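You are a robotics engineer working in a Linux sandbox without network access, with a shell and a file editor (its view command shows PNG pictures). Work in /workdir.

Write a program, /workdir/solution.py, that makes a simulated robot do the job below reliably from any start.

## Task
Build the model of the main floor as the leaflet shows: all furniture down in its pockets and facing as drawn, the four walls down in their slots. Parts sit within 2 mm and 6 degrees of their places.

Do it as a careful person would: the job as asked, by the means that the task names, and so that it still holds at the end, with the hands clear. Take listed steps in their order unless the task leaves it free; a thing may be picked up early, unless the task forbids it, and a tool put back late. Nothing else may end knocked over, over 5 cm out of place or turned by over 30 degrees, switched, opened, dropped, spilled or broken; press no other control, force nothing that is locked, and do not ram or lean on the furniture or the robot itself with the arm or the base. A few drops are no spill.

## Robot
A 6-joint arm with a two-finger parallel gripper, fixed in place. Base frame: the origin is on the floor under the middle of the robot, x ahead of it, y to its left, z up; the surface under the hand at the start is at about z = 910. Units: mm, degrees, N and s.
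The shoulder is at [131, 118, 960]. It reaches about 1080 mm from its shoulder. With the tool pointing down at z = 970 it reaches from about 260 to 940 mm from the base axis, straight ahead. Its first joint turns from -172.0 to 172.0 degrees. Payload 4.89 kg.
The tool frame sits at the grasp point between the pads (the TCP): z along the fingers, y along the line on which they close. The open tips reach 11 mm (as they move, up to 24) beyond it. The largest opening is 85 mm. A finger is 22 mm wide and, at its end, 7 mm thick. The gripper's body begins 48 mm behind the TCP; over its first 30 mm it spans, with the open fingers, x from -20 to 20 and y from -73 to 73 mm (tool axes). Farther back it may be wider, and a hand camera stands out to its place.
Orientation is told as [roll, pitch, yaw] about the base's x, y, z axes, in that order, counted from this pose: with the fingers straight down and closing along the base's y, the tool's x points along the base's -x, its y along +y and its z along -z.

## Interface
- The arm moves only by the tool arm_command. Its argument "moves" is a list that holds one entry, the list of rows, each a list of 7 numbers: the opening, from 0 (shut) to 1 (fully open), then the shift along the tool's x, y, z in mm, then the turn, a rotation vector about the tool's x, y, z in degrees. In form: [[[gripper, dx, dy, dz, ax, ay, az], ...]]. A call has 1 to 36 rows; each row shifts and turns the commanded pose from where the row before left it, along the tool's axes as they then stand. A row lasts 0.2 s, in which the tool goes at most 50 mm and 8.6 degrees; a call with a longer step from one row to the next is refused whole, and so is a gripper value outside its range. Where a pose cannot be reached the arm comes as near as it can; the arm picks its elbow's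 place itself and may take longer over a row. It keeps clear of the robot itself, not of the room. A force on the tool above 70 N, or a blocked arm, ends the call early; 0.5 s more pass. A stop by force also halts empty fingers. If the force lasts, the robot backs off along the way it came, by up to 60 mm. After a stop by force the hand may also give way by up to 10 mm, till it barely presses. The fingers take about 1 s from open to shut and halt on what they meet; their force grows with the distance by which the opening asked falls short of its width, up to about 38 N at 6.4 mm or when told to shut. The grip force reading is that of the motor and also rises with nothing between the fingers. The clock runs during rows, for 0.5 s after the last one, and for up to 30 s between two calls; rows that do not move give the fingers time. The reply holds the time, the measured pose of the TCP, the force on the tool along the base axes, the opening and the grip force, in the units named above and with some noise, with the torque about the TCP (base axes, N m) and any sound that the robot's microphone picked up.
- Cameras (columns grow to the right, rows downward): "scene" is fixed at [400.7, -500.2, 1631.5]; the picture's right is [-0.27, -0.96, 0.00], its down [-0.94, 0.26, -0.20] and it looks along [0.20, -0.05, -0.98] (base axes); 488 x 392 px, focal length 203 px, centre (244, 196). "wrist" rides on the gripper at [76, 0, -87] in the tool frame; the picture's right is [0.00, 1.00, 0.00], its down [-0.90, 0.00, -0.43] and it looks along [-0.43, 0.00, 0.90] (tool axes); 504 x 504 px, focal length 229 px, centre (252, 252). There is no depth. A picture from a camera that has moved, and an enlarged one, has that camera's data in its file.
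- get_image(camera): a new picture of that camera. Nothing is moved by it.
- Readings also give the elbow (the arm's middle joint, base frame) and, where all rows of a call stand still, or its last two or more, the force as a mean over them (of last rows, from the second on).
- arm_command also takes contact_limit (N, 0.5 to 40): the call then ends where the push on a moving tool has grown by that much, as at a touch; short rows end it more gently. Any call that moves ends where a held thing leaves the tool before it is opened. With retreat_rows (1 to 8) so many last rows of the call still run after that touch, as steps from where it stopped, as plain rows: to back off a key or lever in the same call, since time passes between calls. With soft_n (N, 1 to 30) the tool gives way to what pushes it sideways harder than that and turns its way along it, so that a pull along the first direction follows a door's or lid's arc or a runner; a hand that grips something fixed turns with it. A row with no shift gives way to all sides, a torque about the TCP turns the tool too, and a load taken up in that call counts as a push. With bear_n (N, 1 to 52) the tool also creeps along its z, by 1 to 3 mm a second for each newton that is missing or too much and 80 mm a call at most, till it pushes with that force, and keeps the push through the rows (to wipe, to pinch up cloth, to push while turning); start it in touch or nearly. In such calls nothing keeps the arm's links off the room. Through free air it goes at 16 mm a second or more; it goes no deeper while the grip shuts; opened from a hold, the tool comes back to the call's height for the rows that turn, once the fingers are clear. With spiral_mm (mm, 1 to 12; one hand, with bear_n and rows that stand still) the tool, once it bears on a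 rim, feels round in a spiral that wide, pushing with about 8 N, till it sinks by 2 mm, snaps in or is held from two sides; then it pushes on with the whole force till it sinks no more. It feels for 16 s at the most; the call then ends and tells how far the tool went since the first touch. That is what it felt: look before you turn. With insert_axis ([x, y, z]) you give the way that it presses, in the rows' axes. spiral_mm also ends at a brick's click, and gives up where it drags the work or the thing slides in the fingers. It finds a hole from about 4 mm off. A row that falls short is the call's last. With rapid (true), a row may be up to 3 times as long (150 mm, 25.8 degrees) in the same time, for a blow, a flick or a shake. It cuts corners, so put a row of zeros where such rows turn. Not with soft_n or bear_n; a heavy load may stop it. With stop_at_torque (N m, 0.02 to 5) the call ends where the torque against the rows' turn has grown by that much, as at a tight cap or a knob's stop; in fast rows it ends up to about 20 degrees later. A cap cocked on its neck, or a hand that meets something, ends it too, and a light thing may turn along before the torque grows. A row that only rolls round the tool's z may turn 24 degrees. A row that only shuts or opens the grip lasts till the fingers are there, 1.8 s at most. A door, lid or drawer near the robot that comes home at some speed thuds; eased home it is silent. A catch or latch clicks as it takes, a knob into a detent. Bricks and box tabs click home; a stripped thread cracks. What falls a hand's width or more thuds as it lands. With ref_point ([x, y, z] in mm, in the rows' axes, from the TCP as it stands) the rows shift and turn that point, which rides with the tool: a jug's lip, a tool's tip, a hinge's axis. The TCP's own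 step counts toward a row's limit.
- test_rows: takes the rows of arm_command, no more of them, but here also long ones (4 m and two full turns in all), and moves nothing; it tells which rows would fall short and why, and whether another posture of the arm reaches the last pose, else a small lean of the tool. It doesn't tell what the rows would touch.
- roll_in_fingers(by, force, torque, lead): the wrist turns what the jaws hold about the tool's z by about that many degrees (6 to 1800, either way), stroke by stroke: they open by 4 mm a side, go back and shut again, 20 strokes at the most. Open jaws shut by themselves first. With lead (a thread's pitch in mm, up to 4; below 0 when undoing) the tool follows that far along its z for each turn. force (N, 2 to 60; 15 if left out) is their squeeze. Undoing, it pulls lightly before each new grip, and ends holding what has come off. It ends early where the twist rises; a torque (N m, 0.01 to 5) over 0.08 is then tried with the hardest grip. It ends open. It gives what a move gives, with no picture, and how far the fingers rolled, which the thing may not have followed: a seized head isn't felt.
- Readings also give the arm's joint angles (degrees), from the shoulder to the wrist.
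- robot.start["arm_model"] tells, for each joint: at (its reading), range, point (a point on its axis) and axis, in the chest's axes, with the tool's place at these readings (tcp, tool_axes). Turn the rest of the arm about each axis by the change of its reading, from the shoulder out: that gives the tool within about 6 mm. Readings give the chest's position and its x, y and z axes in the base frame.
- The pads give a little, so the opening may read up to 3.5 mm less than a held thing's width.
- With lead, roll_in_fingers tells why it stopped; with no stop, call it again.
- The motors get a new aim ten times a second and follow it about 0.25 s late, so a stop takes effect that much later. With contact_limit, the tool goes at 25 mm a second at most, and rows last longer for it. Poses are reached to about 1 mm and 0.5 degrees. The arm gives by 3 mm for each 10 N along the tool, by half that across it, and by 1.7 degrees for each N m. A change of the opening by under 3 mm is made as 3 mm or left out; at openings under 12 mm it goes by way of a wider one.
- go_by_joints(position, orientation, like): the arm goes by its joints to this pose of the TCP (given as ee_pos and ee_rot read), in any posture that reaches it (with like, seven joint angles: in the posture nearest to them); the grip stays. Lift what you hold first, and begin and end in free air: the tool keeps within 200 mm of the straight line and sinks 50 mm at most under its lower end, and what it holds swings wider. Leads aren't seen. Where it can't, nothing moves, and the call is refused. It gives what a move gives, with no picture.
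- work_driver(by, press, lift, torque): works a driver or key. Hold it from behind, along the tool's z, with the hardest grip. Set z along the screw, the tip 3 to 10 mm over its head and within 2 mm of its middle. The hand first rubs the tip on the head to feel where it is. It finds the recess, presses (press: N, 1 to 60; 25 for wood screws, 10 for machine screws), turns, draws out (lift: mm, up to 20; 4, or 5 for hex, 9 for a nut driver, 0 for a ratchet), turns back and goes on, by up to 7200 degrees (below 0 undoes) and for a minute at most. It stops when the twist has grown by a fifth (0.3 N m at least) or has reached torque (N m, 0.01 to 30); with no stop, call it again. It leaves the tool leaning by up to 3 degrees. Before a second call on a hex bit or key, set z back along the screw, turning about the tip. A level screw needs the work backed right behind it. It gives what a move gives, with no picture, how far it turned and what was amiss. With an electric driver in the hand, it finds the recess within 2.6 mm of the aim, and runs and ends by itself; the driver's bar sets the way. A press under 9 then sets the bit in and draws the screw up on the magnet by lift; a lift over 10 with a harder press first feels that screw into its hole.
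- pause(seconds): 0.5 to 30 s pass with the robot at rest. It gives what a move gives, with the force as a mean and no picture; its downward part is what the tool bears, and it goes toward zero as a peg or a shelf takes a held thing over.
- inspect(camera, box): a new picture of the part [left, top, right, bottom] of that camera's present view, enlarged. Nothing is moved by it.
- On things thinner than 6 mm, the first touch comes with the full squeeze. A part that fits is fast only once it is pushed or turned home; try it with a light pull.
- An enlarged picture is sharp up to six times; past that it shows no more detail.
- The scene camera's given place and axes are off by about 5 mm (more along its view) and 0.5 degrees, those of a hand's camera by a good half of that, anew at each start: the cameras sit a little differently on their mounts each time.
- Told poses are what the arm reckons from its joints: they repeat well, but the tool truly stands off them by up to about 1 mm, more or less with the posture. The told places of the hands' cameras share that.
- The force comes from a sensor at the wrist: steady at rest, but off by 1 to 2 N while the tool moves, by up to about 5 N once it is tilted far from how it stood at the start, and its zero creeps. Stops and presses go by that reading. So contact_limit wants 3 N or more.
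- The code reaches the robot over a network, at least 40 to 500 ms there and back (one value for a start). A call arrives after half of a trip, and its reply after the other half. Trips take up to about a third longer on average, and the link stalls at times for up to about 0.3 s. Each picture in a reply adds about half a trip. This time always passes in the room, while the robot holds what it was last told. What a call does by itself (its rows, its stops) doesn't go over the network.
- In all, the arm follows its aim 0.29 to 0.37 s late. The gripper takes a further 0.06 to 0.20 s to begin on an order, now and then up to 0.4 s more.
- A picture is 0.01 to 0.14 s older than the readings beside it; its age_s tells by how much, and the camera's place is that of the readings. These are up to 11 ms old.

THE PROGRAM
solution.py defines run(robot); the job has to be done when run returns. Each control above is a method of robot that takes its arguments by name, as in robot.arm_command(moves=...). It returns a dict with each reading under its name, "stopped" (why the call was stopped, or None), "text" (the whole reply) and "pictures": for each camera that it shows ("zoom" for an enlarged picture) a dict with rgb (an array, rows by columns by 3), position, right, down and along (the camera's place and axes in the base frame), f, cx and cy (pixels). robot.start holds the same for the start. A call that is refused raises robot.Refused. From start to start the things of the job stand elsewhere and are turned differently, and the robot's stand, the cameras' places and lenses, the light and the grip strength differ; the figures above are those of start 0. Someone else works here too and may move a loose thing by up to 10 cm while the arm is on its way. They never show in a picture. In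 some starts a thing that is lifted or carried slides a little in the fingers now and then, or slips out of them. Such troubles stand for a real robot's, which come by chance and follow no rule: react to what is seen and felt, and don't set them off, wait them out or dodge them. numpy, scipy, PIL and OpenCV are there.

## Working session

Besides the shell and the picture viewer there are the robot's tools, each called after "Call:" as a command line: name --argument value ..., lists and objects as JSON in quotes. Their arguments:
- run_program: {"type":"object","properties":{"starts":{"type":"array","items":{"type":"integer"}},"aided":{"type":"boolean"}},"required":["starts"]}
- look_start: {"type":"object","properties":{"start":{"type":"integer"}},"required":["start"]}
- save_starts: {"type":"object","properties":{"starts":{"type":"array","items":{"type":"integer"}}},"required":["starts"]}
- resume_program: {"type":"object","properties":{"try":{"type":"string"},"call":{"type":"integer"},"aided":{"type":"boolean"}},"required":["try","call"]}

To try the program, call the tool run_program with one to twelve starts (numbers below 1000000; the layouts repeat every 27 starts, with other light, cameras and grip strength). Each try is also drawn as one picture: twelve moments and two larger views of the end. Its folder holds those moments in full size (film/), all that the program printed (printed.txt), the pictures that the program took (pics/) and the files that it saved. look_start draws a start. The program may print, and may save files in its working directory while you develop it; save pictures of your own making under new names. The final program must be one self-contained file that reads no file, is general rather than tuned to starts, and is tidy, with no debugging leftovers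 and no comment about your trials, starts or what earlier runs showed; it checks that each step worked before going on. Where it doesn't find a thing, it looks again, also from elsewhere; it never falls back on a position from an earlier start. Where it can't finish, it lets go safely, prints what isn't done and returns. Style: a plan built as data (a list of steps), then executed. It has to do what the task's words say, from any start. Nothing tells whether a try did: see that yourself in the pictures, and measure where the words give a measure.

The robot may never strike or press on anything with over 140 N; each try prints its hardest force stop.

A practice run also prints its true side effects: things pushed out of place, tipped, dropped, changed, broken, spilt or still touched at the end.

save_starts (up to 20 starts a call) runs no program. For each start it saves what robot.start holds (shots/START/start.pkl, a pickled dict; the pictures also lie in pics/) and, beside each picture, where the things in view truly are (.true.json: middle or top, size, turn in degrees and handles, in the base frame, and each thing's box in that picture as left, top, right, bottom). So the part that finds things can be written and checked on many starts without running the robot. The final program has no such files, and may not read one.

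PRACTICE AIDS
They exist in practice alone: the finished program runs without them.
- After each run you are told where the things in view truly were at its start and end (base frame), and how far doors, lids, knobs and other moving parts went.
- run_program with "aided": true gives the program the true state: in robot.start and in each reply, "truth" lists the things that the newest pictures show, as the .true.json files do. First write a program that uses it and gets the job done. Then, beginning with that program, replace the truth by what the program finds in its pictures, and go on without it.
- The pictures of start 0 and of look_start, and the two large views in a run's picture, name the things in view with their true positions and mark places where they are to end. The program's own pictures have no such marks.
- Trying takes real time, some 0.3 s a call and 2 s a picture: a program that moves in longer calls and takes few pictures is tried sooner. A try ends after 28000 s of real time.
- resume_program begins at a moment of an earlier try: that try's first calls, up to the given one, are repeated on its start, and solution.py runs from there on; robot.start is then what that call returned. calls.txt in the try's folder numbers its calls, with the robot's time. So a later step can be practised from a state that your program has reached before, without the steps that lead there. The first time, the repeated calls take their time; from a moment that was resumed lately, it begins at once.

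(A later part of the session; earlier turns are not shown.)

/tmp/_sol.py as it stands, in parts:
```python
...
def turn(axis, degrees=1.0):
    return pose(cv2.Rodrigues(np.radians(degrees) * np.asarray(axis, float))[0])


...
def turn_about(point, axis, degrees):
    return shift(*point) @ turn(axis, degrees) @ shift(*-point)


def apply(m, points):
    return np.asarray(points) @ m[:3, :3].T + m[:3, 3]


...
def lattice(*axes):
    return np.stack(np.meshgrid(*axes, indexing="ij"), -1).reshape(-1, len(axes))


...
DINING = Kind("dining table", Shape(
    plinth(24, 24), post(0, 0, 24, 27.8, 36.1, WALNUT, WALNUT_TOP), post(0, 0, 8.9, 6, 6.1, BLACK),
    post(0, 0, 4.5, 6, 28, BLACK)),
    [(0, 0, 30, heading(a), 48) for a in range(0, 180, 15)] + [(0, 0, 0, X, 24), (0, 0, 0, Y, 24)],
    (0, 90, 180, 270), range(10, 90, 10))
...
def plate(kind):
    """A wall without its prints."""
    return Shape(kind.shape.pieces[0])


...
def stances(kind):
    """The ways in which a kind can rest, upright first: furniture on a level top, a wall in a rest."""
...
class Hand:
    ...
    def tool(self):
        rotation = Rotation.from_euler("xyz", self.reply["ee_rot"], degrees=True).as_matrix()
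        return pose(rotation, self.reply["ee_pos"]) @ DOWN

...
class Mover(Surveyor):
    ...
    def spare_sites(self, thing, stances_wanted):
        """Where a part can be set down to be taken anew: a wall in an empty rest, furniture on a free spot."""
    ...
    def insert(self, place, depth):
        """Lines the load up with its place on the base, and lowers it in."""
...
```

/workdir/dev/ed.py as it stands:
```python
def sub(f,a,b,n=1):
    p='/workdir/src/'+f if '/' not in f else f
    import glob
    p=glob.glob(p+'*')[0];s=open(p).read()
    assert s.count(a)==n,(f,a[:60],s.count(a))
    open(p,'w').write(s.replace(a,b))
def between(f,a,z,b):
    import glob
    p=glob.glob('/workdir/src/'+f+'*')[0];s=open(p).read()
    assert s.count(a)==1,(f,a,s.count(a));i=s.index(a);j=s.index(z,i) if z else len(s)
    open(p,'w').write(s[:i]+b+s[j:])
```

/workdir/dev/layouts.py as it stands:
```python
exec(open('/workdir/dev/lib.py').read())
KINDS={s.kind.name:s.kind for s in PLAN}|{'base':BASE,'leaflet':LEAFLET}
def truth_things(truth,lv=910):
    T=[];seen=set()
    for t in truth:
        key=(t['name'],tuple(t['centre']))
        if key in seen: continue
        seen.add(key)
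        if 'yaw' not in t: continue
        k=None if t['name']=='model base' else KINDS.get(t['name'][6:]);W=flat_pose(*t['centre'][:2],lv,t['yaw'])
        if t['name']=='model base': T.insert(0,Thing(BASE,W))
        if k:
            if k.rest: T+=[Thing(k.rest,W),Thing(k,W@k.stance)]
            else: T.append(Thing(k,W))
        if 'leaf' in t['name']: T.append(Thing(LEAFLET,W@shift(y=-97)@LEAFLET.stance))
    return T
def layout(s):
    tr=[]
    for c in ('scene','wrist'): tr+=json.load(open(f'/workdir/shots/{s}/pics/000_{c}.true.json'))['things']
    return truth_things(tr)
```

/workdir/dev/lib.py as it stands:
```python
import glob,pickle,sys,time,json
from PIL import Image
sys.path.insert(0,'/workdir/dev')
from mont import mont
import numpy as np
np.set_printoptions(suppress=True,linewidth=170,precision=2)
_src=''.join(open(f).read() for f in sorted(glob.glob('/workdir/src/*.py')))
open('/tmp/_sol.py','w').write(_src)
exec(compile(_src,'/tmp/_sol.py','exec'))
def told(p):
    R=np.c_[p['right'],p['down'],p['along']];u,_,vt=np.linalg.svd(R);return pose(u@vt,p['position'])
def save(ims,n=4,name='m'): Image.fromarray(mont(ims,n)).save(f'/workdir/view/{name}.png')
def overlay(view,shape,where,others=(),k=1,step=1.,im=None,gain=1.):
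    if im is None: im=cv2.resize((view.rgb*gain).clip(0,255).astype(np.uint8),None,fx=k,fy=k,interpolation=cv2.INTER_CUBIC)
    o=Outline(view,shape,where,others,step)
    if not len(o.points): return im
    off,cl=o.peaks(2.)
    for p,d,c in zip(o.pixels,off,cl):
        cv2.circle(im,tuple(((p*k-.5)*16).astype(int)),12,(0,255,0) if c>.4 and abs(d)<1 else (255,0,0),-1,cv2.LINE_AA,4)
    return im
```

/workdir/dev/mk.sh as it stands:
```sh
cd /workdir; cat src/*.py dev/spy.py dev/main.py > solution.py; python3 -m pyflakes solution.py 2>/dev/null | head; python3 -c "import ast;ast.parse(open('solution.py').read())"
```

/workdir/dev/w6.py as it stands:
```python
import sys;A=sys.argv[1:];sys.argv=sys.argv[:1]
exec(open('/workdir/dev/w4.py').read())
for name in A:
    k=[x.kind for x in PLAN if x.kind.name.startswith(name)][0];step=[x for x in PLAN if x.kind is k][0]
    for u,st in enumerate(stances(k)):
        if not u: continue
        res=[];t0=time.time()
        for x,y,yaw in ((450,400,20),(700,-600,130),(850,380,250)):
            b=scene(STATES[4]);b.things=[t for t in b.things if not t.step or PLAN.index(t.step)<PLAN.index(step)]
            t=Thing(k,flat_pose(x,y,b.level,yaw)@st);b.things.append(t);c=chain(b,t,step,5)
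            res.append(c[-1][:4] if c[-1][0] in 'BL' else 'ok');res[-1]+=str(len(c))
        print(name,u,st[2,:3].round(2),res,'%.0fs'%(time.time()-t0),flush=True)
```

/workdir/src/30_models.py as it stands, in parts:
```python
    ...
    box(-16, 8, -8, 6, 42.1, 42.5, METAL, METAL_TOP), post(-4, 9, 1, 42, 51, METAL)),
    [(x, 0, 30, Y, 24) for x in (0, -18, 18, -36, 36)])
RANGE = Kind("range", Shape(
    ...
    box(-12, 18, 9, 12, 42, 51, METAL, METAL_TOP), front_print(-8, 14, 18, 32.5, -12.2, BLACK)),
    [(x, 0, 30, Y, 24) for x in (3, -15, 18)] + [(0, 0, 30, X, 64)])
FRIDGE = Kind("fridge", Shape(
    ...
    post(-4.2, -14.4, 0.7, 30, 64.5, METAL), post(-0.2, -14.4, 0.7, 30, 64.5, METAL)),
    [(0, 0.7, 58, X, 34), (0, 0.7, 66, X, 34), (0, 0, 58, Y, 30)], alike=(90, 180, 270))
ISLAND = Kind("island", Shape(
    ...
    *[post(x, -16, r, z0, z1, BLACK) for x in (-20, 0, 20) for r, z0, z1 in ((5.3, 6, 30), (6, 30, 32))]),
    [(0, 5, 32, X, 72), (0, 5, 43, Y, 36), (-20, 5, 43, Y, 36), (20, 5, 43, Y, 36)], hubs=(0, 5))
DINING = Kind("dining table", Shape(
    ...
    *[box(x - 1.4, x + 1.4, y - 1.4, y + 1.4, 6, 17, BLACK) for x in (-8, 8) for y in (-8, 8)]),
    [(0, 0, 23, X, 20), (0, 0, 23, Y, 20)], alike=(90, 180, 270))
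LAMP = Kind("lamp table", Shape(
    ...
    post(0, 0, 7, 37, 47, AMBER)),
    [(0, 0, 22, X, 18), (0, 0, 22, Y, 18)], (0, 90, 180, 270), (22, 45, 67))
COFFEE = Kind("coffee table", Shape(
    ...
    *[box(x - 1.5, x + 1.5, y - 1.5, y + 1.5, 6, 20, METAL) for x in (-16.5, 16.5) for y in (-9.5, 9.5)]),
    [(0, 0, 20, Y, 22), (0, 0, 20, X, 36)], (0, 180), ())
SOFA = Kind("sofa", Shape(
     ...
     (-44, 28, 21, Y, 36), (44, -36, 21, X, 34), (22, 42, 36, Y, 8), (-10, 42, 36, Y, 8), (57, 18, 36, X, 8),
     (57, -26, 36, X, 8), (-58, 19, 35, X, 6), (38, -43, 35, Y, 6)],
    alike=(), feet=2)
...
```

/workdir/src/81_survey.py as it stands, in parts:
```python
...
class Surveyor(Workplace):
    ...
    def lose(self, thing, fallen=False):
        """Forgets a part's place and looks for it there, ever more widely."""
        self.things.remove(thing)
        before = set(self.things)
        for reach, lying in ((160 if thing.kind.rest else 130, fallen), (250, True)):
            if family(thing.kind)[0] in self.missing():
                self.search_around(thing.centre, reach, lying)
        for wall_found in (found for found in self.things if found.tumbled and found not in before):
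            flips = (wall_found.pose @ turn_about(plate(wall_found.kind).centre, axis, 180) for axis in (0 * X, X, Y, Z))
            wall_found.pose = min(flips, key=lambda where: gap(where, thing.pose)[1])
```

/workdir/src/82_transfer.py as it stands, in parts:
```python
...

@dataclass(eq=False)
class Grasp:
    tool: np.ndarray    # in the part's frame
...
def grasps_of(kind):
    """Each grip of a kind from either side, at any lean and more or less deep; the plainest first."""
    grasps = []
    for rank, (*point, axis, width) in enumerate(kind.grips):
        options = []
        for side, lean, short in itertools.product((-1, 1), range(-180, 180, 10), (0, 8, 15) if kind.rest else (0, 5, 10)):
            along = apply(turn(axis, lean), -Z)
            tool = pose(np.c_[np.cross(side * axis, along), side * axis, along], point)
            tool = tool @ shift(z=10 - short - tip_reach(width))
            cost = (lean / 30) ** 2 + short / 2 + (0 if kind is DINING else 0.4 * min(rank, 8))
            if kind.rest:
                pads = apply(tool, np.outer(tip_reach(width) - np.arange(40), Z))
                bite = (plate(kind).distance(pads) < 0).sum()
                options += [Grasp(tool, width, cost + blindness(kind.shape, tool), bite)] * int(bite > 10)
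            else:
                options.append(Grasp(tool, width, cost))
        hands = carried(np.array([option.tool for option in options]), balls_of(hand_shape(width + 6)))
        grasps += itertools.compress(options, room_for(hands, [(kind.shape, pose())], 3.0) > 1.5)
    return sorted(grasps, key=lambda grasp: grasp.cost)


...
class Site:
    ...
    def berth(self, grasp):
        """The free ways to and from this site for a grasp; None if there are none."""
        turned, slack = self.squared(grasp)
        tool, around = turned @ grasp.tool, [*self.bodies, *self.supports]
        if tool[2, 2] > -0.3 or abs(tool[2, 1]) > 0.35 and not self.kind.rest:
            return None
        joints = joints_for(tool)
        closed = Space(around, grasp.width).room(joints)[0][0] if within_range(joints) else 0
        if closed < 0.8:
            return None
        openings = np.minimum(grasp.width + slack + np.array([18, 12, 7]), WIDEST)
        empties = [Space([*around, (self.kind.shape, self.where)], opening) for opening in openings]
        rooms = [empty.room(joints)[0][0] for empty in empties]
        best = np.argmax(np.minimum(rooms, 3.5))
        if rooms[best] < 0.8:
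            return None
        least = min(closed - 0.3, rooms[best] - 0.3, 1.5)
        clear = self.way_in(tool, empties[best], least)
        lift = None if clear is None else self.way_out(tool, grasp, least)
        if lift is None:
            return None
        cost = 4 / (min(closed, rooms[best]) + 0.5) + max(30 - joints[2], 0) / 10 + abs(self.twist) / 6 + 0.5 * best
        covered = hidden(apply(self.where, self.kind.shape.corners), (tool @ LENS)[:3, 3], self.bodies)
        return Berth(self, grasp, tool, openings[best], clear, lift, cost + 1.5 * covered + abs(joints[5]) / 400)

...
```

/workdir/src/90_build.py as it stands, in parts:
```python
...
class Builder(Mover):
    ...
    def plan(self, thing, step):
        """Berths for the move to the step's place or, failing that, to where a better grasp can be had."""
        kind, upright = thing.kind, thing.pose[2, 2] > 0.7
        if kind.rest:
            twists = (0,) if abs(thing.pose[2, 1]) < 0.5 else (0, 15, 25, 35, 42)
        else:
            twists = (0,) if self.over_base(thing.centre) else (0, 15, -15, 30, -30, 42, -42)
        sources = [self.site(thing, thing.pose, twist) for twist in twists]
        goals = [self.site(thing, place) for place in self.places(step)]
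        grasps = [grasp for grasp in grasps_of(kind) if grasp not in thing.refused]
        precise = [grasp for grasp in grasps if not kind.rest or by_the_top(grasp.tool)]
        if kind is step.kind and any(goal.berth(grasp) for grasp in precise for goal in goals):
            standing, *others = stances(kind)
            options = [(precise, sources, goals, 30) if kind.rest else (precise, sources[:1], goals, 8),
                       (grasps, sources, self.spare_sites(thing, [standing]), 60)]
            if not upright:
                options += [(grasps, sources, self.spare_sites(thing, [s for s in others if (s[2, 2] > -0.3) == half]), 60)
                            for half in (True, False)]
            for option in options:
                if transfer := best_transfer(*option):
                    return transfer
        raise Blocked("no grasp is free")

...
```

```bash
cd /workdir && cat > /tmp/e.py <<'E'
import sys;sys.path.insert(0,'/workdir/dev')
from ed import *
sub('30','''    [(x, 0, 30, Y, 24) for x in (0, -18, 18, -36, 36)])''','''    [(x, 0, z, Y, 24) for z in (30, 12) for x in (0, -18, 18, -36, 36)]
    + [(x, y, 21, Z, 42) for x in (-38, -26, 26, 38) for y in (-3, 3)])''')
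sub('30','''    [(x, 0, 30, Y, 24) for x in (3, -15, 18)] + [(0, 0, 30, X, 64)])''','''    [(x, 0, 30, Y, 24) for x in (3, -15, 18)] + [(0, 0, 30, X, 64), (0, 0, 12, X, 64)]
    + [(x, 0, 12, Y, 24) for x in (0, -18, 18)])''')
sub('30','''    [(0, 0.7, 58, X, 34), (0, 0.7, 66, X, 34), (0, 0, 58, Y, 30)], alike=(90, 180, 270))''','''    [(0, 0.7, 58, X, 34), (0, 0.7, 66, X, 34), (0, 0, 58, Y, 30), (0, 0, 16, X, 34), (0, 0, 16, Y, 30)],
    alike=(90, 180, 270))''')
sub('30','''    [(0, 5, 32, X, 72), (0, 5, 43, Y, 36), (-20, 5, 43, Y, 36), (20, 5, 43, Y, 36)], hubs=(0, 5))''','''    [(0, 5, 32, X, 72), *[(x, 5, 43, Y, 36) for x in (0, -20, 20)], *[(x, 0, 4, Y, 46) for x in (0, -24, 24)],
     (0, 12, 8, X, 72), (0, -14, 4, X, 72), (-24, 10, 21, Z, 42), (24, 10, 21, Z, 42)], hubs=(0, 5))''')
sub('30','''    [(0, 0, 23, X, 20), (0, 0, 23, Y, 20)], alike=(90, 180, 270))''','''    [(0, 0, z, axis, 20) for z in (23, 4) for axis in (X, Y)], alike=(90, 180, 270))''')
sub('30','''    [(0, 0, 22, X, 18), (0, 0, 22, Y, 18)], (0, 90''','''    [(0, 0, z, axis, 18) for z in (22, 6) for axis in (X, Y)], (0, 90''')
sub('30','''    [(0, 0, 20, Y, 22), (0, 0, 20, X, 36)], (0, 180), ())''','''    [(x, 0, z, Y, 22) for x, z in ((0, 20), (0, 3), (-12, 11), (12, 11))]
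    + [(0, y, z, X, 36) for y, z in ((0, 20), (0, 3), (-7, 11), (7, 11))], (0, 180), ())''')
sub('30','''(-58, 19, 35, X, 6), (38, -43, 35, Y, 6)],''','''(-58, 19, 35, X, 6), (38, -43, 35, Y, 6), (8, 28, 10, Y, 36), (-40, 28, 10, Y, 36),
     (44, -20, 10, X, 34), (38, -24, 12, Z, 24.5), (38, -6, 12, Z, 24.5), (-36, 20, 12, Z, 24.5)],''')
between('90','''            standing, *others = stances(kind)''','''            for option in options''','''            standing, *others = stances(kind)
            stages = [[standing]] + [[stance for stance in others if can_be_righted(kind, stance) == wanted]
                                     for wanted in (() if upright else (True, False))]
            options = [(precise, sources, goals, 30) if kind.rest else (precise, sources[:1], goals, 8)]
            options += [(grasps, sources, self.spare_sites(thing, stage), 60) for stage in stages]
''')
sub('82','''@dataclass(eq=False)
class Site:''','''def can_be_righted(kind, stance):
    """Whether a quarter turn about the line on which the fingers close can stand a part up from this stance."""
    level_grips = any(abs(stance[2, :3] @ axis) + abs(axis[2]) < 0.3 for *_, axis, _ in kind.grips)
    return level_grips and stance[2, 2] > -0.3


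@dataclass(eq=False)
class Site:''')
sub('82','''        for side, lean, short in itertools.product((-1, 1), range(-180, 180, 10), (0, 8, 15) if kind.rest else (0, 5, 10)):
            along = apply(turn(axis, lean), -Z)
''','''        for side, lean, short in lattice((-1, 1), range(-180, 180, 10), (0, 8, 15) if kind.rest else (0, 5, 10)):
            along = apply(turn(axis, lean), Y if axis[2] else -Z)
''')
sub('82','''            cost = (lean / 30) ** 2 + short / 2 + (0 if kind is DINING else 0.4 * min(rank, 8))''','''            cost = (5 if axis[2] else (lean / 30) ** 2) + short / 2 + (0 if kind is DINING else 0.4 * min(rank, 8))''')
sub('81','''            flips = (wall_found.pose @ turn_about(plate(wall_found.kind).centre, axis, 180) for axis in (0 * X, X, Y, Z))
''','''            middle = plate(wall_found.kind).centre
            flips = (wall_found.pose @ turn_about(middle, axis, 180) for axis in (0 * X, X, Y, Z))
''')
E
python3 /tmp/e.py && bash dev/mk.sh && export OMP_NUM_THREADS=1 && (timeout 560 python3 dev/w6.py sink sofa lamp > /tmp/a.txt 2>&1 & timeout 560 python3 dev/w6.py coffee island range chair fridge dining > /tmp/b.txt 2>&1; wait; cat /tmp/a.txt /tmp/b.txt)
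```

```text
sink 1 [ 0.    0.4  -0.92] ['BLOC1', 'BLOC1', 'BLOC1'] 6s
sink 2 [0. 1. 0.] ['ok2', 'ok3', 'ok2'] 75s
sink 3 [1. 0. 0.] ['ok1', 'ok2', 'ok2'] 72s
sink 4 [ 0. -1.  0.] ['ok2', 'ok2', 'ok2'] 67s
sink 5 [-1.  0.  0.] ['ok1', 'ok2', 'ok1'] 4s
sofa 1 [ 0.    0.01 -1.  ] ['ok2', 'ok2', 'ok3'] 102s
sofa 2 [ 0.54  0.84 -0.  ] ['BLOC1', 'BLOC1', 'BLOC1'] 3s
sofa 3 [ 0. -1.  0.] ['ok1', 'ok1', 'ok3'] 27s
sofa 4 [-1.  0.  0.] ['ok1', 'ok1', 'ok1'] 6s
sofa 5 [1. 0. 0.] ['ok1', 'LOOP6', 'ok2'] 44s
lamp 1 [1. 0. 0.] ['ok2', 'ok3', 'ok3'] 23s
coffee 1 [0. 1. 0.] ['ok2', 'ok2', 'ok2'] 21s
coffee 2 [1. 0. 0.] ['ok1', 'ok3', 'ok2'] 32s
coffee 3 [-0.  0. -1.] ['ok2', 'ok3', 'ok2'] 71s
island 1 [ 0. -1.  0.] ['ok1', 'ok1', 'ok2'] 12s
island 2 [ 0.    0.75 -0.66] ['ok2', 'ok3', 'ok3'] 37s
island 3 [1. 0. 0.] ['ok1', 'ok2', 'ok3'] 36s
island 4 [-0.  0. -1.] ['ok2', 'ok3', 'ok2'] 55s
island 5 [ 0.    1.   -0.04] ['ok2', 'ok2', 'ok2'] 8s
island 6 [-1.  0.  0.] ['ok1', 'ok1', 'ok2'] 6s
range 1 [ 0.    0.39 -0.92] ['ok3', 'ok3', 'ok3'] 26s
range 2 [ 0. -1.  0.] ['ok2', 'ok2', 'ok2'] 9s
range 3 [1. 0. 0.] ['ok2', 'ok3', 'ok3'] 38s
range 4 [-1.  0.  0.] ['ok2', 'ok1', 'ok2'] 7s
range 5 [0. 1. 0.] ['ok2', 'ok2', 'ok2'] 7s
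chair 1 [ 0.    0.73 -0.68] ['ok3', 'ok3', 'ok3'] 23s
chair 2 [0. 1. 0.] ['ok2', 'ok2', 'ok2'] 7s
chair 3 [ 0. -1.  0.] ['ok2', 'ok2', 'ok3'] 14s
chair 4 [1. 0. 0.] ['ok2', 'ok3', 'ok3'] 18s
chair 5 [-1.  0.  0.] ['ok2', 'ok2', 'ok2'] 8s
fridge 1 [1. 0. 0.] ['ok1', 'ok3', 'ok2'] 10s
fridge 2 [0. 1. 0.] ['ok1', 'ok2', 'ok1'] 4s
fridge 3 [-1.  0.  0.] ['ok1', 'ok1', 'ok1'] 1s
fridge 4 [ 0. -1.  0.] ['ok1', 'ok1', 'ok2'] 5s
fridge 5 [-0.  0. -1.] ['ok2', 'ok2', 'ok3'] 34s
dining 1 [0.66 0.71 0.25] ['ok1', 'ok1', 'ok1'] 2s
dining 2 [0.   0.92 0.4 ] ['ok1', 'ok1', 'ok1'] 2s
dining 3 [-0.92 -0.4  -0.  ] ['ok1', 'ok1', 'ok1'] 2s
dining 4 [ 0.08  1.   -0.  ] ['ok1', 'ok1', 'ok1'] 1s
```

```bash
cd /workdir && grep -n "can_be_righted" src/*.py && cat > /tmp/e.py <<'E'
import sys;sys.path.insert(0,'/workdir/dev')
from ed import *
sub('82','abs(tool[2, 1]) > 0.35','abs(tool[2, 1]) > 0.45')
sub('30','''(38, -6, 12, Z, 24.5), (-36, 20, 12, Z, 24.5)],''','''(38, -6, 12, Z, 24.5), (-36, 20, 12, Z, 24.5), (54, 39, 18.5, Z, 37)],''')
E
python3 /tmp/e.py && bash dev/mk.sh && export OMP_NUM_THREADS=1 && sed -i 's/if not u: continue/if not u or os.environ.get("U") and str(u) not in os.environ["U"]: continue/; s/^import sys;/import sys,os;/' dev/w6.py && (U=1 timeout 400 python3 dev/w6.py sink range > /tmp/a.txt 2>&1 & U=25 timeout 400 python3 dev/w6.py sofa > /tmp/b.txt 2>&1; wait; cat /tmp/a.txt /tmp/b.txt); cat dev/t9.py
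```

```text
src/82_transfer.py:59:def can_be_righted(kind, stance):
src/90_build.py:319:            stages = [[standing]] + [[stance for stance in others if can_be_righted(kind, stance) == wanted]
sink 1 [ 0.    0.4  -0.92] ['ok2', 'ok3', 'ok3'] 76s
range 1 [ 0.    0.39 -0.92] ['ok3', 'ok3', 'ok3'] 60s
sofa 2 [ 0.54  0.84 -0.  ] ['ok2', 'ok3', 'ok2'] 44s
sofa 5 [1. 0. 0.] ['ok1', 'ok2', 'ok3'] 45s
exec(open('/workdir/dev/post.py').read());exec(open('/workdir/dev/layouts.py').read().split('\n',1)[1])
start=mortem('020_start0')[1]
for s in map(int,sys.argv[1:]):
    T=layout(s);b=builder(start,T);b.edge=(round(b.ahead/45)*45,200.);out=[]
    b.scene_camera=(b.scene_camera[0],shift(z=5000))
    for step in PLAN:
        c=[t for t in T if t.kind is step.kind and not t.step]
        if not c: out.append(step.kind.name[:5]+'?');continue
        t=min(c,key=lambda t:norm(t.centre-b.places(step)[0][:3,3]))
        for k in range(3):
            try: a,z=b.plan(t,step)
            except Blocked: out.append(step.kind.name[:5]+' BLOCKED');break
            sp=Space([b.table,*b.bodies(t)],a.grasp.width,(t.kind.shape,inv(a.grasp.tool)))
            t0=time.time();j=sp.low_route(joints_for(a.lift[-1]),joints_for(z.lift[-1]));dt=time.time()-t0
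            if j is None: r='NONE'
            else:
                rm,lo=sp.room(j);p=arm_at(j)[0][:,:3,3];r='h%d/%d r%d L%d'%(np.mean(lo)-910,lo.max()-910,rm.min(),norm(np.diff(p,axis=0),axis=1).sum())
            stage=not b.over_base(z.site.where[:3,3])
            out.append('%s%s %s %.1fs'%(step.kind.name[:5],' ST(w%d l%.0f tw%d c%.0f)'%(a.grasp.width,np.degrees(np.arccos(-a.tool[2,2])),a.site.twist,a.cost+a.grasp.cost) if stage else '',r,dt))
            t.pose=z.site.where
            if not stage: t.step=step;break
    print(s,'; '.join(out),flush=True)
```

```bash
cd /workdir && export OMP_NUM_THREADS=1 && (timeout 560 python3 dev/t9.py 1 2 7 8 > /tmp/a.txt 2>&1 & timeout 560 python3 dev/t9.py 10 14 19 21 > /tmp/b.txt 2>&1; wait; cat /tmp/a.txt /tmp/b.txt | sed -E 's/ h[0-9]+\/[0-9]+ r[0-9-]+ L[0-9]+ [0-9.]+s//g')
```

```text
1 fridg; range; sink ; islan; dinin; chair; chair ST(w20 l10 tw0 c1); chair; chair ST(w20 l20 tw0 c1); chair; chair?; lamp ; sofa NONE 0.8s; coffe?; mirro; cupbo; wide ; three
2 fridg; range; sink ; islan; dinin; chair; chair; chair; chair; lamp ; sofa; coffe; mirro; cupbo; wide ; three?
7 fridg; range; sink ; islan; dinin; chair; chair; chair ST(w20 l20 tw0 c2); chair; chair; lamp ; sofa; coffe; mirro; cupbo; wide ; three?
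8 fridg; range ST(w24 l20 tw0 c1); range; sink ; islan; dinin; chair; chair; chair ST(w20 l10 tw15 c7); chair; chair; lamp ?; sofa; coffe; mirro; cupbo; wide ; three
10 fridg; range; sink ; islan; dinin; chair; chair; chair; chair; lamp ; sofa ST(w36 l30 tw0 c6); sofa; coffe; mirro; cupbo; wide ; three?
14 fridg; range; sink ; islan NONE 0.7s; dinin; chair; chair; chair; chair; lamp ; sofa NONE 1.4s; coffe ST(w36 l40 tw0 c4); coffe; mirro; cupbo; wide ; three?
19 fridg; range; sink ; islan; dinin; chair ST(w20 l10 tw0 c1); chair; chair; chair; chair?; lamp ?; sofa; coffe?; mirro; cupbo; wide ; three
21 fridg; range; sink ; islan; dinin; chair; chair NONE 0.5s; chair; chair; lamp ; sofa ST(w36 l40 tw0 c3); sofa; coffe; mirro; cupbo; wide ; three?
```

Call:
run_program --starts '[55,56,58,61,62,64,65,68,73,75,76,78]'

```text
start 55: the program did not end by itself; ended at 109 s after 51 calls; force stops 0; side effects: none; picture: runs/027_start55/film.png
truly, at the start (base frame, mm): model base middle [660.0, -84.0, 920.0], turned -91.0 degrees; model sink counter middle [491.0, 305.0, 935.0], turned 175.0 degrees; model range middle [786.0, 222.0, 935.0], turned -151.0 degrees; model fridge middle [691.0, -490.0, 947.0], turned 112.0 degrees; model island middle [815.0, 342.0, 931.0], turned 84.0 degrees; model chair middle [641.0, -467.0, 931.0], turned 71.0 degrees; model chair middle [779.0, -581.0, 931.0], turned 147.0 degrees; model chair middle [909.0, 341.0, 931.0], turned 18.0 degrees; model sofa middle [963.0, -452.0, 929.0], turned -130.0 degrees; model coffee table middle [814.0, -352.0, 921.0], turned -54.0 degrees; model lamp table middle [503.0, -258.0, 933.0], turned 142.0 degrees; model mirror wall middle [841.0, -142.0, 977.0], turned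 -86.0 degrees; model cupboard wall middle [847.0, 83.0, 977.0], turned -102.0 degrees; model wide window wall middle [632.0, 232.0, 977.0], turned -7.0 degrees; model three window wall middle [615.0, -376.0, 977.0], turned -1.0 degrees; wall rest middle [615.0, -376.0, 920.0], turned -1.0 degrees
truly, at the end (base frame, mm): model base middle [660.0, -84.0, 920.0], turned -91.0 degrees; model sink counter middle [491.0, 305.0, 935.0], turned 175.0 degrees; model range middle [786.0, 222.0, 935.0], turned -151.0 degrees; model fridge middle [691.0, -490.0, 947.0], turned 112.0 degrees; model island middle [815.0, 342.0, 931.0], turned 84.0 degrees; model dining table middle [680.0, 331.0, 928.0], turned 62.0 degrees; model chair middle [641.0, -467.0, 931.0], turned 71.0 degrees; model chair middle [779.0, -581.0, 931.0], turned 147.0 degrees; model chair middle [909.0, 341.0, 931.0], turned 18.0 degrees; model sofa middle [963.0, -452.0, 929.0], turned -130.0 degrees; model coffee table middle [814.0, -352.0, 921.0], turned -54.0 degrees; model lamp table middle [503.0, -258.0, 933.0], turned 142.0 degrees; model mirror wall middle [841.0, -142.0, 977.0], turned -86.0 degrees; model cupboard wall middle [847.0, 83.0, 977.0], turned -102.0 degrees; model wide window wall middle [632.0, 232.0, 977.0], turned -7.0 degrees; model three window wall middle [615.0, -376.0, 977.0], turned -1.0 degrees

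start 56: the program ran to its end; ended at 3539 s after 1061 calls; force stops 0; side effects: none; picture: runs/027_start56/film.png
truly, at the start (base frame, mm): model base middle [645.0, -56.0, 920.0], turned -88.0 degrees; model sink counter middle [472.0, 208.0, 935.0], turned 107.0 degrees; model range middle [527.0, 345.0, 935.0], turned -19.0 degrees; model fridge middle [532.0, -348.0, 947.0], turned -132.0 degrees; model island middle [822.0, 300.0, 931.0], turned 168.0 degrees; model dining table middle [622.0, 407.0, 928.0], turned -130.0 degrees; model chair middle [707.0, -461.0, 931.0], turned -4.0 degrees; model chair middle [675.0, -510.0, 931.0], turned 72.0 degrees; model chair middle [780.0, 187.0, 931.0], turned -9.0 degrees; model sofa middle [885.0, -430.0, 929.0], turned -45.0 degrees; model coffee table middle [722.0, -520.0, 921.0], turned -78.0 degrees; model lamp table middle [516.0, -438.0, 933.0], turned -86.0 degrees; model mirror wall middle [897.0, -145.0, 977.0], turned -108.0 degrees; model cupboard wall middle [825.0, 104.0, 977.0], turned -97.0 degrees; model wide window wall middle [631.0, 222.0, 977.0], turned 0.0 degrees; model three window wall middle [690.0, -389.0, 977.0], turned 17.0 degrees
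truly, at the end (base frame, mm): model base middle [646.0, -56.0, 920.0], turned -88.0 degrees; model sink counter middle [658.0, 132.0, 949.0], turned 2.0 degrees; model range middle [699.0, 86.0, 949.0], turned -88.0 degrees; model fridge middle [697.0, 33.0, 961.0], turned -88.0 degrees; model island middle [614.0, 42.0, 945.0], turned -88.0 degrees; model dining table middle [647.0, -64.0, 942.0], turned -179.0 degrees; model chair middle [649.0, -104.0, 945.0], turned -178.0 degrees; model chair middle [607.0, -66.0, 945.0], turned 92.0 degrees; model chair middle [646.0, -25.0, 945.0], turned 2.0 degrees; model chair middle [687.0, -63.0, 945.0], turned -88.0 degrees; model sofa middle [674.0, -194.0, 943.0], turned -88.0 degrees; model coffee table middle [649.0, -174.0, 935.0], turned -88.0 degrees; model lamp table middle [703.0, -116.0, 947.0], turned 2.0 degrees; model mirror wall middle [724.0, -124.0, 979.0], turned -88.0 degrees; model cupboard wall middle [716.0, 79.0, 979.0], turned -88.0 degrees; model wide window wall middle [635.0, 223.0, 977.0], turned 0.0 degrees
[0 p0 735s] survey edge [ -0.5 239. ] level 911.6 n=22 missing []
   [61] STOP stopped in row 26: the held thing left the tool; the commanded pose is now the measured one [ 0.2 -0.1  0.4]
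fridge: it slipped out of the fingers
[72 p33 800s] plan lean 8 w34 tw0 cost 12.3+1.4+1.6 STAGE
   [78] STOP stopped in row 21: the held thing left the tool; the commanded pose is now the measured one [ 0.6 -0.4 -0.1]
fridge: it slipped out of the fingers
[89 p39 845s] plan lean 20 w34 tw0 cost 7.9+1.5+0.6 STAGE
   [220] taps [np.float64(4.9), np.float64(5.7), np.float64(0.0), np.float64(-0.1)] True
   [244] taps [np.float64(5.4), np.float64(6.0), np.float64(-0.0), np.float64(-0.0)] True
   [313] taps [np.float64(6.1), np.float64(6.0), np.float64(1.1), np.float64(1.1)] True
   [361] STOP stopped in row 6: the held thing left the tool; the commanded pose is now the measured one [0.6 0.2 0.2]
sofa: it slipped out of the fingers
wide window wall: it did not go in
[613 p252 2859s] review wide window wall
wide window wall: it did not go in
[685 p285 3195s] examine 0 0.36/307 wide window wall [636. 222. 992.] yaw -0 up 1.00
wide window wall: it did not go in
wide window wall: it did not go in
[815 p342 3770s] examine 0 0.31/457 wide window wall [636. 222. 989.] yaw 179 up 1.00
wide window wall: it did not go in
[894 p377 4065s] search missing ['wide window wall']
[886 p373 4118s] examine 0 0.32/286 wide window wall [635. 222. 989.] yaw 180 up 1.00
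wide window wall: it did not go in
[968 p411 4434s] plan lean 60 w6 tw0 cost 18.8+0.9+0.5 STAGE
   [978] taps [np.float64(13.7), np.float64(-0.3), np.float64(-0.5)] True
wide window wall: it did not go in
Not done: the wide window wall of step 5 is not in its place.

start 58: the program did not end by itself; ended at 121 s after 51 calls; force stops 0; side effects: none; picture: runs/027_start58/film.png
truly, at the start (base frame, mm): model base middle [659.0, -272.0, 920.0], turned -135.0 degrees; model sink counter middle [935.0, 198.0, 935.0], turned -70.0 degrees; model range middle [663.0, 33.0, 935.0], turned 180.0 degrees; model fridge middle [240.0, -480.0, 947.0], turned 66.0 degrees; model island middle [946.0, -176.0, 931.0], turned 140.0 degrees; model dining table middle [565.0, -184.0, 928.0], turned 138.0 degrees; model chair middle [644.0, -640.0, 931.0], turned -154.0 degrees; model chair middle [381.0, -472.0, 931.0], turned -167.0 degrees; model chair middle [867.0, 170.0, 931.0], turned 142.0 degrees; model chair middle [924.0, 38.0, 931.0], turned 72.0 degrees; model sofa middle [409.0, -643.0, 929.0], turned -90.0 degrees; model coffee table middle [357.0, -396.0, 921.0], turned 125.0 degrees; model lamp table middle [190.0, -418.0, 933.0], turned 69.0 degrees; model mirror wall middle [756.0, -463.0, 977.0], turned -161.0 degrees; model cupboard wall middle [860.0, -265.0, 977.0], turned -134.0 degrees; model wide window wall middle [818.0, -44.0, 977.0], turned -53.0 degrees
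truly, at the end (base frame, mm): model base middle [659.0, -272.0, 920.0], turned -135.0 degrees; model sink counter middle [935.0, 198.0, 935.0], turned -70.0 degrees; model range middle [663.0, 33.0, 935.0], turned 180.0 degrees; model island middle [946.0, -176.0, 931.0], turned 140.0 degrees; model dining table middle [565.0, -184.0, 928.0], turned 138.0 degrees; model chair middle [867.0, 170.0, 931.0], turned 142.0 degrees; model chair middle [924.0, 38.0, 931.0], turned 72.0 degrees; model mirror wall middle [756.0, -463.0, 977.0], turned -161.0 degrees; model cupboard wall middle [860.0, -265.0, 977.0], turned -134.0 degrees; model wide window wall middle [818.0, -44.0, 977.0], turned -53.0 degrees; wall rest middle [818.0, -44.0, 920.0], turned -53.0 degrees

start 61: the program ran to its end; ended at 1823 s after 484 calls; force stops 0; side effects: none; picture: runs/027_start61/film.png
truly, at the start (base frame, mm): model base middle [689.0, -60.0, 920.0], turned -88.0 degrees; model sink counter middle [753.0, 390.0, 935.0], turned -94.0 degrees; model range middle [620.0, 407.0, 935.0], turned 39.0 degrees; model fridge middle [478.0, -176.0, 947.0], turned -97.0 degrees; model island middle [815.0, 300.0, 931.0], turned -80.0 degrees; model dining table middle [533.0, 351.0, 928.0], turned -11.0 degrees; model chair middle [449.0, -296.0, 931.0], turned 148.0 degrees; model chair middle [533.0, -16.0, 931.0], turned 8.0 degrees; model chair middle [480.0, 231.0, 931.0], turned 93.0 degrees; model sofa middle [919.0, -499.0, 929.0], turned 157.0 degrees; model coffee table middle [558.0, -315.0, 921.0], turned 39.0 degrees; model lamp table middle [771.0, -454.0, 933.0], turned -171.0 degrees; model mirror wall middle [848.0, -221.0, 977.0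], turned -87.0 degrees; model cupboard wall middle [827.0, 4.0, 977.0], turned -92.0 degrees; model wide window wall middle [703.0, 225.0, 977.0], turned 32.0 degrees; model three window wall middle [666.0, -392.0, 977.0], turned 9.0 degrees
truly, at the end (base frame, mm): model base middle [689.0, -60.0, 920.0], turned -88.0 degrees; model sink counter middle [702.0, 129.0, 949.0], turned 2.0 degrees; model range middle [742.0, 82.0, 949.0], turned -88.0 degrees; model fridge middle [740.0, 29.0, 961.0], turned -89.0 degrees; model island middle [658.0, 39.0, 945.0], turned -88.0 degrees; model dining table middle [691.0, -67.0, 942.0], turned -88.0 degrees; model chair middle [651.0, -69.0, 945.0], turned 92.0 degrees; model chair middle [692.0, -108.0, 945.0], turned -178.0 degrees; model chair middle [730.0, -67.0, 945.0], turned -88.0 degrees; model chair middle [690.0, -28.0, 945.0], turned 2.0 degrees; model sofa middle [717.0, -197.0, 943.0], turned -88.0 degrees; model coffee table middle [692.0, -177.0, 935.0], turned -89.0 degrees; model lamp table middle [745.0, -120.0, 947.0], turned -88.0 degrees; model mirror wall middle [766.0, -129.0, 979.0], turned -88.0 degrees; model cupboard wall middle [760.0, 75.0, 979.0], turned -88.0 degrees; model wide window wall middle [686.0, 146.0, 979.0], turned 2.0 degrees
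[0 p0 751s] survey edge [ -0.42 239.  ] level 911.5 n=22 missing []
   [111] taps [np.float64(5.1), np.float64(4.1), np.float64(0.0)] True
[217 p93 1166s] plan lean 20 w20 tw0 cost 0.8+0.9+0.5 STAGE

start 62: the simulator could not run this start; take another

start 64: the program ran to its end; ended at 271 s after 57 calls; force stops 0; side effects: none; picture: runs/027_start64/film.png
truly, at the start (base frame, mm): model base middle [690.0, -79.0, 920.0], turned -89.0 degrees; model sink counter middle [694.0, 387.0, 935.0], turned 119.0 degrees; model range middle [590.0, 298.0, 935.0], turned 20.0 degrees; model fridge middle [498.0, -193.0, 947.0], turned -140.0 degrees; model island middle [872.0, 295.0, 931.0], turned -91.0 degrees; model dining table middle [563.0, 186.0, 928.0], turned 91.0 degrees; model chair middle [561.0, -381.0, 931.0], turned -34.0 degrees; model chair middle [806.0, 352.0, 931.0], turned -105.0 degrees; model chair middle [762.0, 278.0, 931.0], turned 96.0 degrees; model sofa middle [1003.0, -384.0, 929.0], turned -56.0 degrees; model coffee table middle [676.0, -478.0, 921.0], turned -176.0 degrees; model mirror wall middle [859.0, -190.0, 977.0], turned -87.0 degrees; model cupboard wall middle [950.0, -35.0, 977.0], turned -108.0 degrees; model wide window wall middle [738.0, 196.0, 977.0], turned -8.0 degrees; model three window wall middle [746.0, -348.0, 977.0], turned 10.0 degrees
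truly, at the end (base frame, mm): model base middle [690.0, -79.0, 920.0], turned -89.0 degrees; model sink counter middle [694.0, 387.0, 935.0], turned 119.0 degrees; model range middle [590.0, 298.0, 935.0], turned 20.0 degrees; model fridge middle [498.0, -193.0, 947.0], turned -140.0 degrees; model island middle [872.0, 295.0, 931.0], turned -91.0 degrees; model dining table middle [563.0, 186.0, 928.0], turned 91.0 degrees; model chair middle [861.0, -427.0, 931.0], turned 89.0 degrees; model chair middle [561.0, -381.0, 931.0], turned -34.0 degrees; model chair middle [806.0, 352.0, 931.0], turned -105.0 degrees; model chair middle [762.0, 278.0, 931.0], turned 96.0 degrees; model sofa middle [1003.0, -384.0, 929.0], turned -56.0 degrees; model coffee table middle [676.0, -478.0, 921.0], turned -176.0 degrees; model lamp table middle [571.0, -464.0, 933.0], turned 100.0 degrees; model mirror wall middle [859.0, -190.0, 977.0], turned -87.0 degrees; model cupboard wall middle [950.0, -35.0, 977.0], turned -108.0 degrees; model wide window wall middle [738.0, 196.0, 977.0], turned -8.0 degrees
Stopped: the base was not found
Not done: the fridge of step 2 is not in its place.
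Not done: the range of step 2 is not in its place.
Not done: the sink counter of step 2 is not in its place.
Not done: the island of step 2 is not in its place.
Not done: the dining table of step 3 is not in its place.
Not done: the chair of step 3 is not in its place.
Not done: the chair of step 3 is not in its place.
Not done: the chair of step 3 is not in its place.
Not done: the chair of step 3 is not in its place.
Not done: the lamp table of step 4 is not in its place.
Not done: the sofa of step 4 is not in its place.
Not done: the coffee table of step 4 is not in its place.
Not done: the mirror wall of step 5 is not in its place.
Not done: the cupboard wall of step 5 is not in its place.
Not done: the wide window wall of step 5 is not in its place.
Not done: the three window wall of step 5 is not in its place.

start 65: the simulator could not run this start; take another

start 68: the simulator could not run this start; take another

start 73: the simulator could not run this start; take another

start 75: the program ran to its end; ended at 2538 s after 667 calls; force stops 0; side effects: none; picture: runs/027_start75/film.png
truly, at the start (base frame, mm): model base middle [743.0, -161.0, 920.0], turned -88.0 degrees; model sink counter middle [623.0, 301.0, 935.0], turned -58.0 degrees; model range middle [594.0, 167.0, 935.0], turned 36.0 degrees; model fridge middle [591.0, -293.0, 947.0], turned 133.0 degrees; model island middle [841.0, 219.0, 931.0], turned 173.0 degrees; model dining table middle [589.0, -47.0, 928.0], turned -124.0 degrees; model chair middle [570.0, -188.0, 931.0], turned -131.0 degrees; model chair middle [593.0, -498.0, 931.0], turned 23.0 degrees; model chair middle [916.0, 60.0, 931.0], turned 116.0 degrees; model chair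 middle [595.0, 88.0, 931.0], turned 143.0 degrees; model sofa middle [889.0, -607.0, 929.0], turned 141.0 degrees; model coffee table middle [572.0, -601.0, 921.0], turned 33.0 degrees; model lamp table middle [782.0, -587.0, 933.0], turned -36.0 degrees; model mirror wall middle [908.0, -315.0, 977.0], turned -95.0 degrees; model cupboard wall middle [909.0, -48.0, 977.0], turned -74.0 degrees; model wide window wall middle [809.0, 144.0, 977.0], turned -5.0 degrees
truly, at the end (base frame, mm): model base middle [743.0, -160.0, 920.0], turned -88.0 degrees; model sink counter middle [753.0, 28.0, 949.0], turned 3.0 degrees; model range middle [794.0, -18.0, 949.0], turned -87.0 degrees; model fridge middle [793.0, -71.0, 961.0], turned -88.0 degrees; model island middle [710.0, -62.0, 945.0], turned -88.0 degrees; model dining table middle [744.0, -168.0, 942.0], turned -87.0 degrees; model chair middle [784.0, -167.0, 945.0], turned -88.0 degrees; model chair middle [746.0, -208.0, 945.0], turned -177.0 degrees; model chair middle [743.0, -129.0, 945.0], turned 2.0 degrees; model chair middle [705.0, -170.0, 945.0], turned 92.0 degrees; model sofa middle [772.0, -298.0, 943.0], turned -87.0 degrees; model coffee table middle [747.0, -278.0, 935.0], turned 92.0 degrees; model lamp table middle [800.0, -220.0, 947.0], turned 3.0 degrees; model mirror wall middle [821.0, -228.0, 979.0], turned -88.0 degrees; model cupboard wall middle [816.0, -25.0, 979.0], turned -88.0 degrees; model wide window wall middle [737.0, 46.0, 979.0], turned 2.0 degrees
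[53 p25 762s] search missing ['wide window wall']
[0 p0 813s] survey edge [ -0.25 287.  ] level 911.4 n=22 missing []
   [243] taps [np.float64(6.7), np.float64(6.7), np.float64(0.7), np.float64(0.7)] True
[329 p140 1582s] plan lean 30 w36 tw0 cost 1.0+2.8+1.6 STAGE
[513 p215 2428s] review cupboard wall
[529 p223 2467s] search missing ['wide window wall']
[519 p218 2519s] examine 0 0.33/207 cupboard wall off 0.5 -0.0 -0.4 0.0 0.0 -0.0
[545 p231 2556s] search missing ['wide window wall']
[552 p234 2617s] search missing ['wide window wall']
[535 p226 2617s] examine 0 0.20/482 wide window wall [836. -22. 982.] yaw -88 up 0.97
[586 p251 2760s] search missing ['wide window wall']
[620 p268 2892s] search missing ['wide window wall']
[660 p287 3078s] search missing ['wide window wall']
[650 p282 3135s] examine 0 0.31/203 cupboard wall [ 814. -171.  998.] yaw 92 up 1.00
Not done: the cupboard wall of step 5 is not in its place.

start 76: the program ran to its end; ended at 2185 s after 558 calls; force stops 0; side effects: none; picture: runs/027_start76/film.png
truly, at the start (base frame, mm): model base middle [487.0, -231.0, 920.0], turned 129.0 degrees; model sink counter middle [693.0, 70.0, 935.0], turned -111.0 degrees; model range middle [877.0, 94.0, 935.0], turned -70.0 degrees; model fridge middle [376.0, -439.0, 947.0], turned 43.0 degrees; model island middle [870.0, -149.0, 931.0], turned 74.0 degrees; model dining table middle [904.0, -45.0, 928.0], turned -74.0 degrees; model chair middle [678.0, -715.0, 931.0], turned -94.0 degrees; model chair middle [654.0, -636.0, 931.0], turned 64.0 degrees; model chair middle [753.0, -282.0, 931.0], turned -136.0 degrees; model sofa middle [337.0, -758.0, 929.0], turned 114.0 degrees; model coffee table middle [384.0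, -613.0, 921.0], turned 135.0 degrees; model lamp table middle [446.0, -424.0, 933.0], turned -34.0 degrees; model mirror wall middle [719.0, -510.0, 977.0], turned -131.0 degrees; model cupboard wall middle [790.0, -345.0, 977.0], turned -138.0 degrees; model wide window wall middle [652.0, -71.0, 977.0], turned -57.0 degrees; model three window wall middle [480.0, -589.0, 977.0], turned -27.0 degrees
truly, at the end (base frame, mm): model base middle [487.0, -233.0, 920.0], turned 129.0 degrees; model sink counter middle [593.0, -389.0, 949.0], turned -140.0 degrees; model range middle [532.0, -376.0, 949.0], turned 129.0 degrees; model fridge middle [500.0, -334.0, 961.0], turned 129.0 degrees; model island middle [573.0, -292.0, 945.0], turned 129.0 degrees; model dining table middle [482.0, -227.0, 942.0], turned -141.0 degrees; model chair middle [512.0, -202.0, 945.0], turned -51.0 degrees; model chair middle [456.0, -197.0, 945.0], turned 39.0 degrees; model chair middle [451.0, -252.0, 945.0], turned 129.0 degrees; model chair middle [506.0, -257.0, 945.0], turned -141.0 degrees; model sofa middle [381.0, -140.0, 943.0], turned 130.0 degrees; model coffee table middle [413.0, -141.0, 935.0], turned 129.0 degrees; model lamp table middle [405.0, -220.0, 947.0], turned -51.0 degrees; model mirror wall middle [384.0, -225.0, 979.0], turned 129.0 degrees; model cupboard wall middle [513.0, -382.0, 979.0], turned 129.0 degrees; model wide window wall middle [616.0, -393.0, 979.0], turned 39.0 degrees
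[0 p0 755s] survey edge [-45.42 203.  ] level 911.5 n=22 missing []
[95 p41 911s] feel_in stopped in row 3: it sank and bears agai
   [89] taps [np.float64(5.7), np.float64(5.6), np.float64(5.5), np.float64(5.7), np.float64(5.6), np.float64(5.5), np.float64(3.4)] True
   [184] STOP stopped in row 23: the held thing left the tool; the commanded pose is now the measured one [0.1 0.3 0.1]
chair: it slipped out of the fingers
[196 p81 1153s] plan lean 30 w20 tw0 cost 9.0+1.4+0.5 STAGE
[263 p106 1432s] plan lean 60 w20 tw-30 cost 9.4+7.9+0.5 STAGE
   [358] STOP stopped in row 15: the held thing left the tool; the commanded pose is now the measured one [1.1 0.1 0.1]
sofa: it slipped out of the fingers

start 78: the simulator could not run this start; take another
```

```bash
cd /workdir; free -m; ls runs | grep 027; for s in 55 58; do echo == $s; ls runs/027_start$s; cat runs/027_start$s/printed.txt | tail -5; tail -3 runs/027_start$s/calls.txt | cut -c1-200; done; cat dev/post.py dev/show.py dev/spy.py
```

```text
               total        used        free      shared  buff/cache   available
Mem:            3984         278        3792          13          75        3706
Swap:              0           0           0
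027_start55
027_start56
027_start58
027_start61
027_start62
027_start64
027_start65
027_start68
027_start73
027_start75
027_start76
027_start78
== 55
calls.txt
film
film.png
full.txt
pics
printed.txt
solution.py
49 105.8 s inspect
50 108.5 s arm_command
51 108.5 s inspect
== 58
calls.txt
film
film.png
full.txt
pics
printed.txt
solution.py
49 118.1 s inspect
50 121.0 s arm_command
51 121.2 s inspect
# post-mortem helpers: load(run dir) -> log, Builder with the final things
exec(open('/workdir/dev/lib.py').read())
exec(open("/workdir/dev/_states.py").read())
KINDS={s.kind.name:s.kind for s in PLAN}|{'base':BASE,'leaflet':LEAFLET}
def tool_of(p): return pose(Rotation.from_euler('xyz',p['ee_rot'],degrees=True).as_matrix(),p['ee_pos'])@DOWN
def mkview(p,mount=np.eye(4)): return View(p,told(p)@mount,[(Shape(*hand_shape(round(min(p['opening'],85))).grown(1.2)[:14]),tool_of(p))])
def mortem(d):
    log,truth,start,mount,things=pickle.load(open(glob.glob(f'/workdir/runs/{d}*/log.pkl')[0],'rb'))[:5]
    for p in log: p['rgb']=cv2.imdecode(p['rgb'],1)
    T=[];mr=next((np.array(w)[:2,3] for S in STATES if d.endswith(S["name"][3:]) for n,w,i in S["things"] if n=="mirror wall"),np.zeros(2))
    for n,w in things:
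        if n=='wall rest': T.append(Thing(last.kind.rest or (MIRROR_WALL if norm(w[:2,3]-mr)<30 else WIDE_WALL).rest,w));last=T[-1]
        else: T.append(Thing(KINDS[n],w));last=T[-1]
    return log,start,mount,T

class Fake:
    def __init__(s,start): s.start=dict(pictures=start,ee_pos=[500,0,1200],ee_rot=[0,0,0],opening=85)
def builder(start,T):
    b=Builder(Fake(start));b.things=T;b.base=T[0];b.level=T[0].pose[2,3];return b
def calls_of(d): return pickle.load(open(glob.glob(f'/workdir/runs/{d}*/log.pkl')[0],'rb'))[5]
exec(open('/workdir/dev/post.py').read())
log,start,mount,T=mortem(sys.argv[1]);n=int(sys.argv[2]);size=int(sys.argv[3]);ims=[]
for i in map(int,sys.argv[4:]):
    im=cv2.resize(log[i]['rgb'],(size,size),interpolation=cv2.INTER_AREA);cv2.putText(im,f"p{i} c{log[i]['call']}",(4,14),0,.5,(255,255,0),1);ims.append(im)
save(ims,n)
import pickle
class Spy:
    def __init__(s,r): s.r=r;s.start=r.start;s.Refused=r.Refused;s.log=[];s.last=r.start;s.truth={};s.n=0;s.calls=[];s.hook=None;s.note(r.start)
    def note(s,rep):
        s.last_truth=rep.get('truth') or []
        for t in rep.get('truth') or []: s.truth[(t['name'],tuple(t['centre']))]={k:v for k,v in t.items() if k!='box'}
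    def __getattr__(s,n):
        def call(**kw):
            if n=='arm_command' and s.hook: return s.hook(kw)
            rep=getattr(s.r,n)(**kw);s.note(rep);s.n+=1
            if 'ee_pos' in rep: s.last=rep
            s.calls.append((n,kw,{k:v for k,v in rep.items() if k not in('pictures','truth')}))
            for p in rep.get('pictures',{}).values():
                s.log.append(dict(p,ee_pos=s.last['ee_pos'],ee_rot=s.last['ee_rot'],opening=s.last['opening'],call=s.n,truth=[t for t in s.last_truth if 'wall' in t['name']]))
            return rep
        return call
np.set_printoptions(suppress=True,linewidth=170,precision=2)
KINDS={s.kind.name:s.kind for s in PLAN}
def truth_things(truth,lv=910):
    T=[]
    for t in truth:
        if 'yaw' not in t: continue
        k=KINDS.get(t['name'][6:]);W=flat_pose(*t['centre'][:2],lv,t['yaw'])
        if t['name']=='model base': T.insert(0,Thing(BASE,W))
        if k:
            if k.rest: T+=[Thing(k.rest,W),Thing(k,W@k.stance)]
            else: T.append(Thing(k,W))
        if 'leaf' in t['name']: T.append(Thing(LEAFLET,W@shift(y=-97)@LEAFLET.stance))
    return T
```

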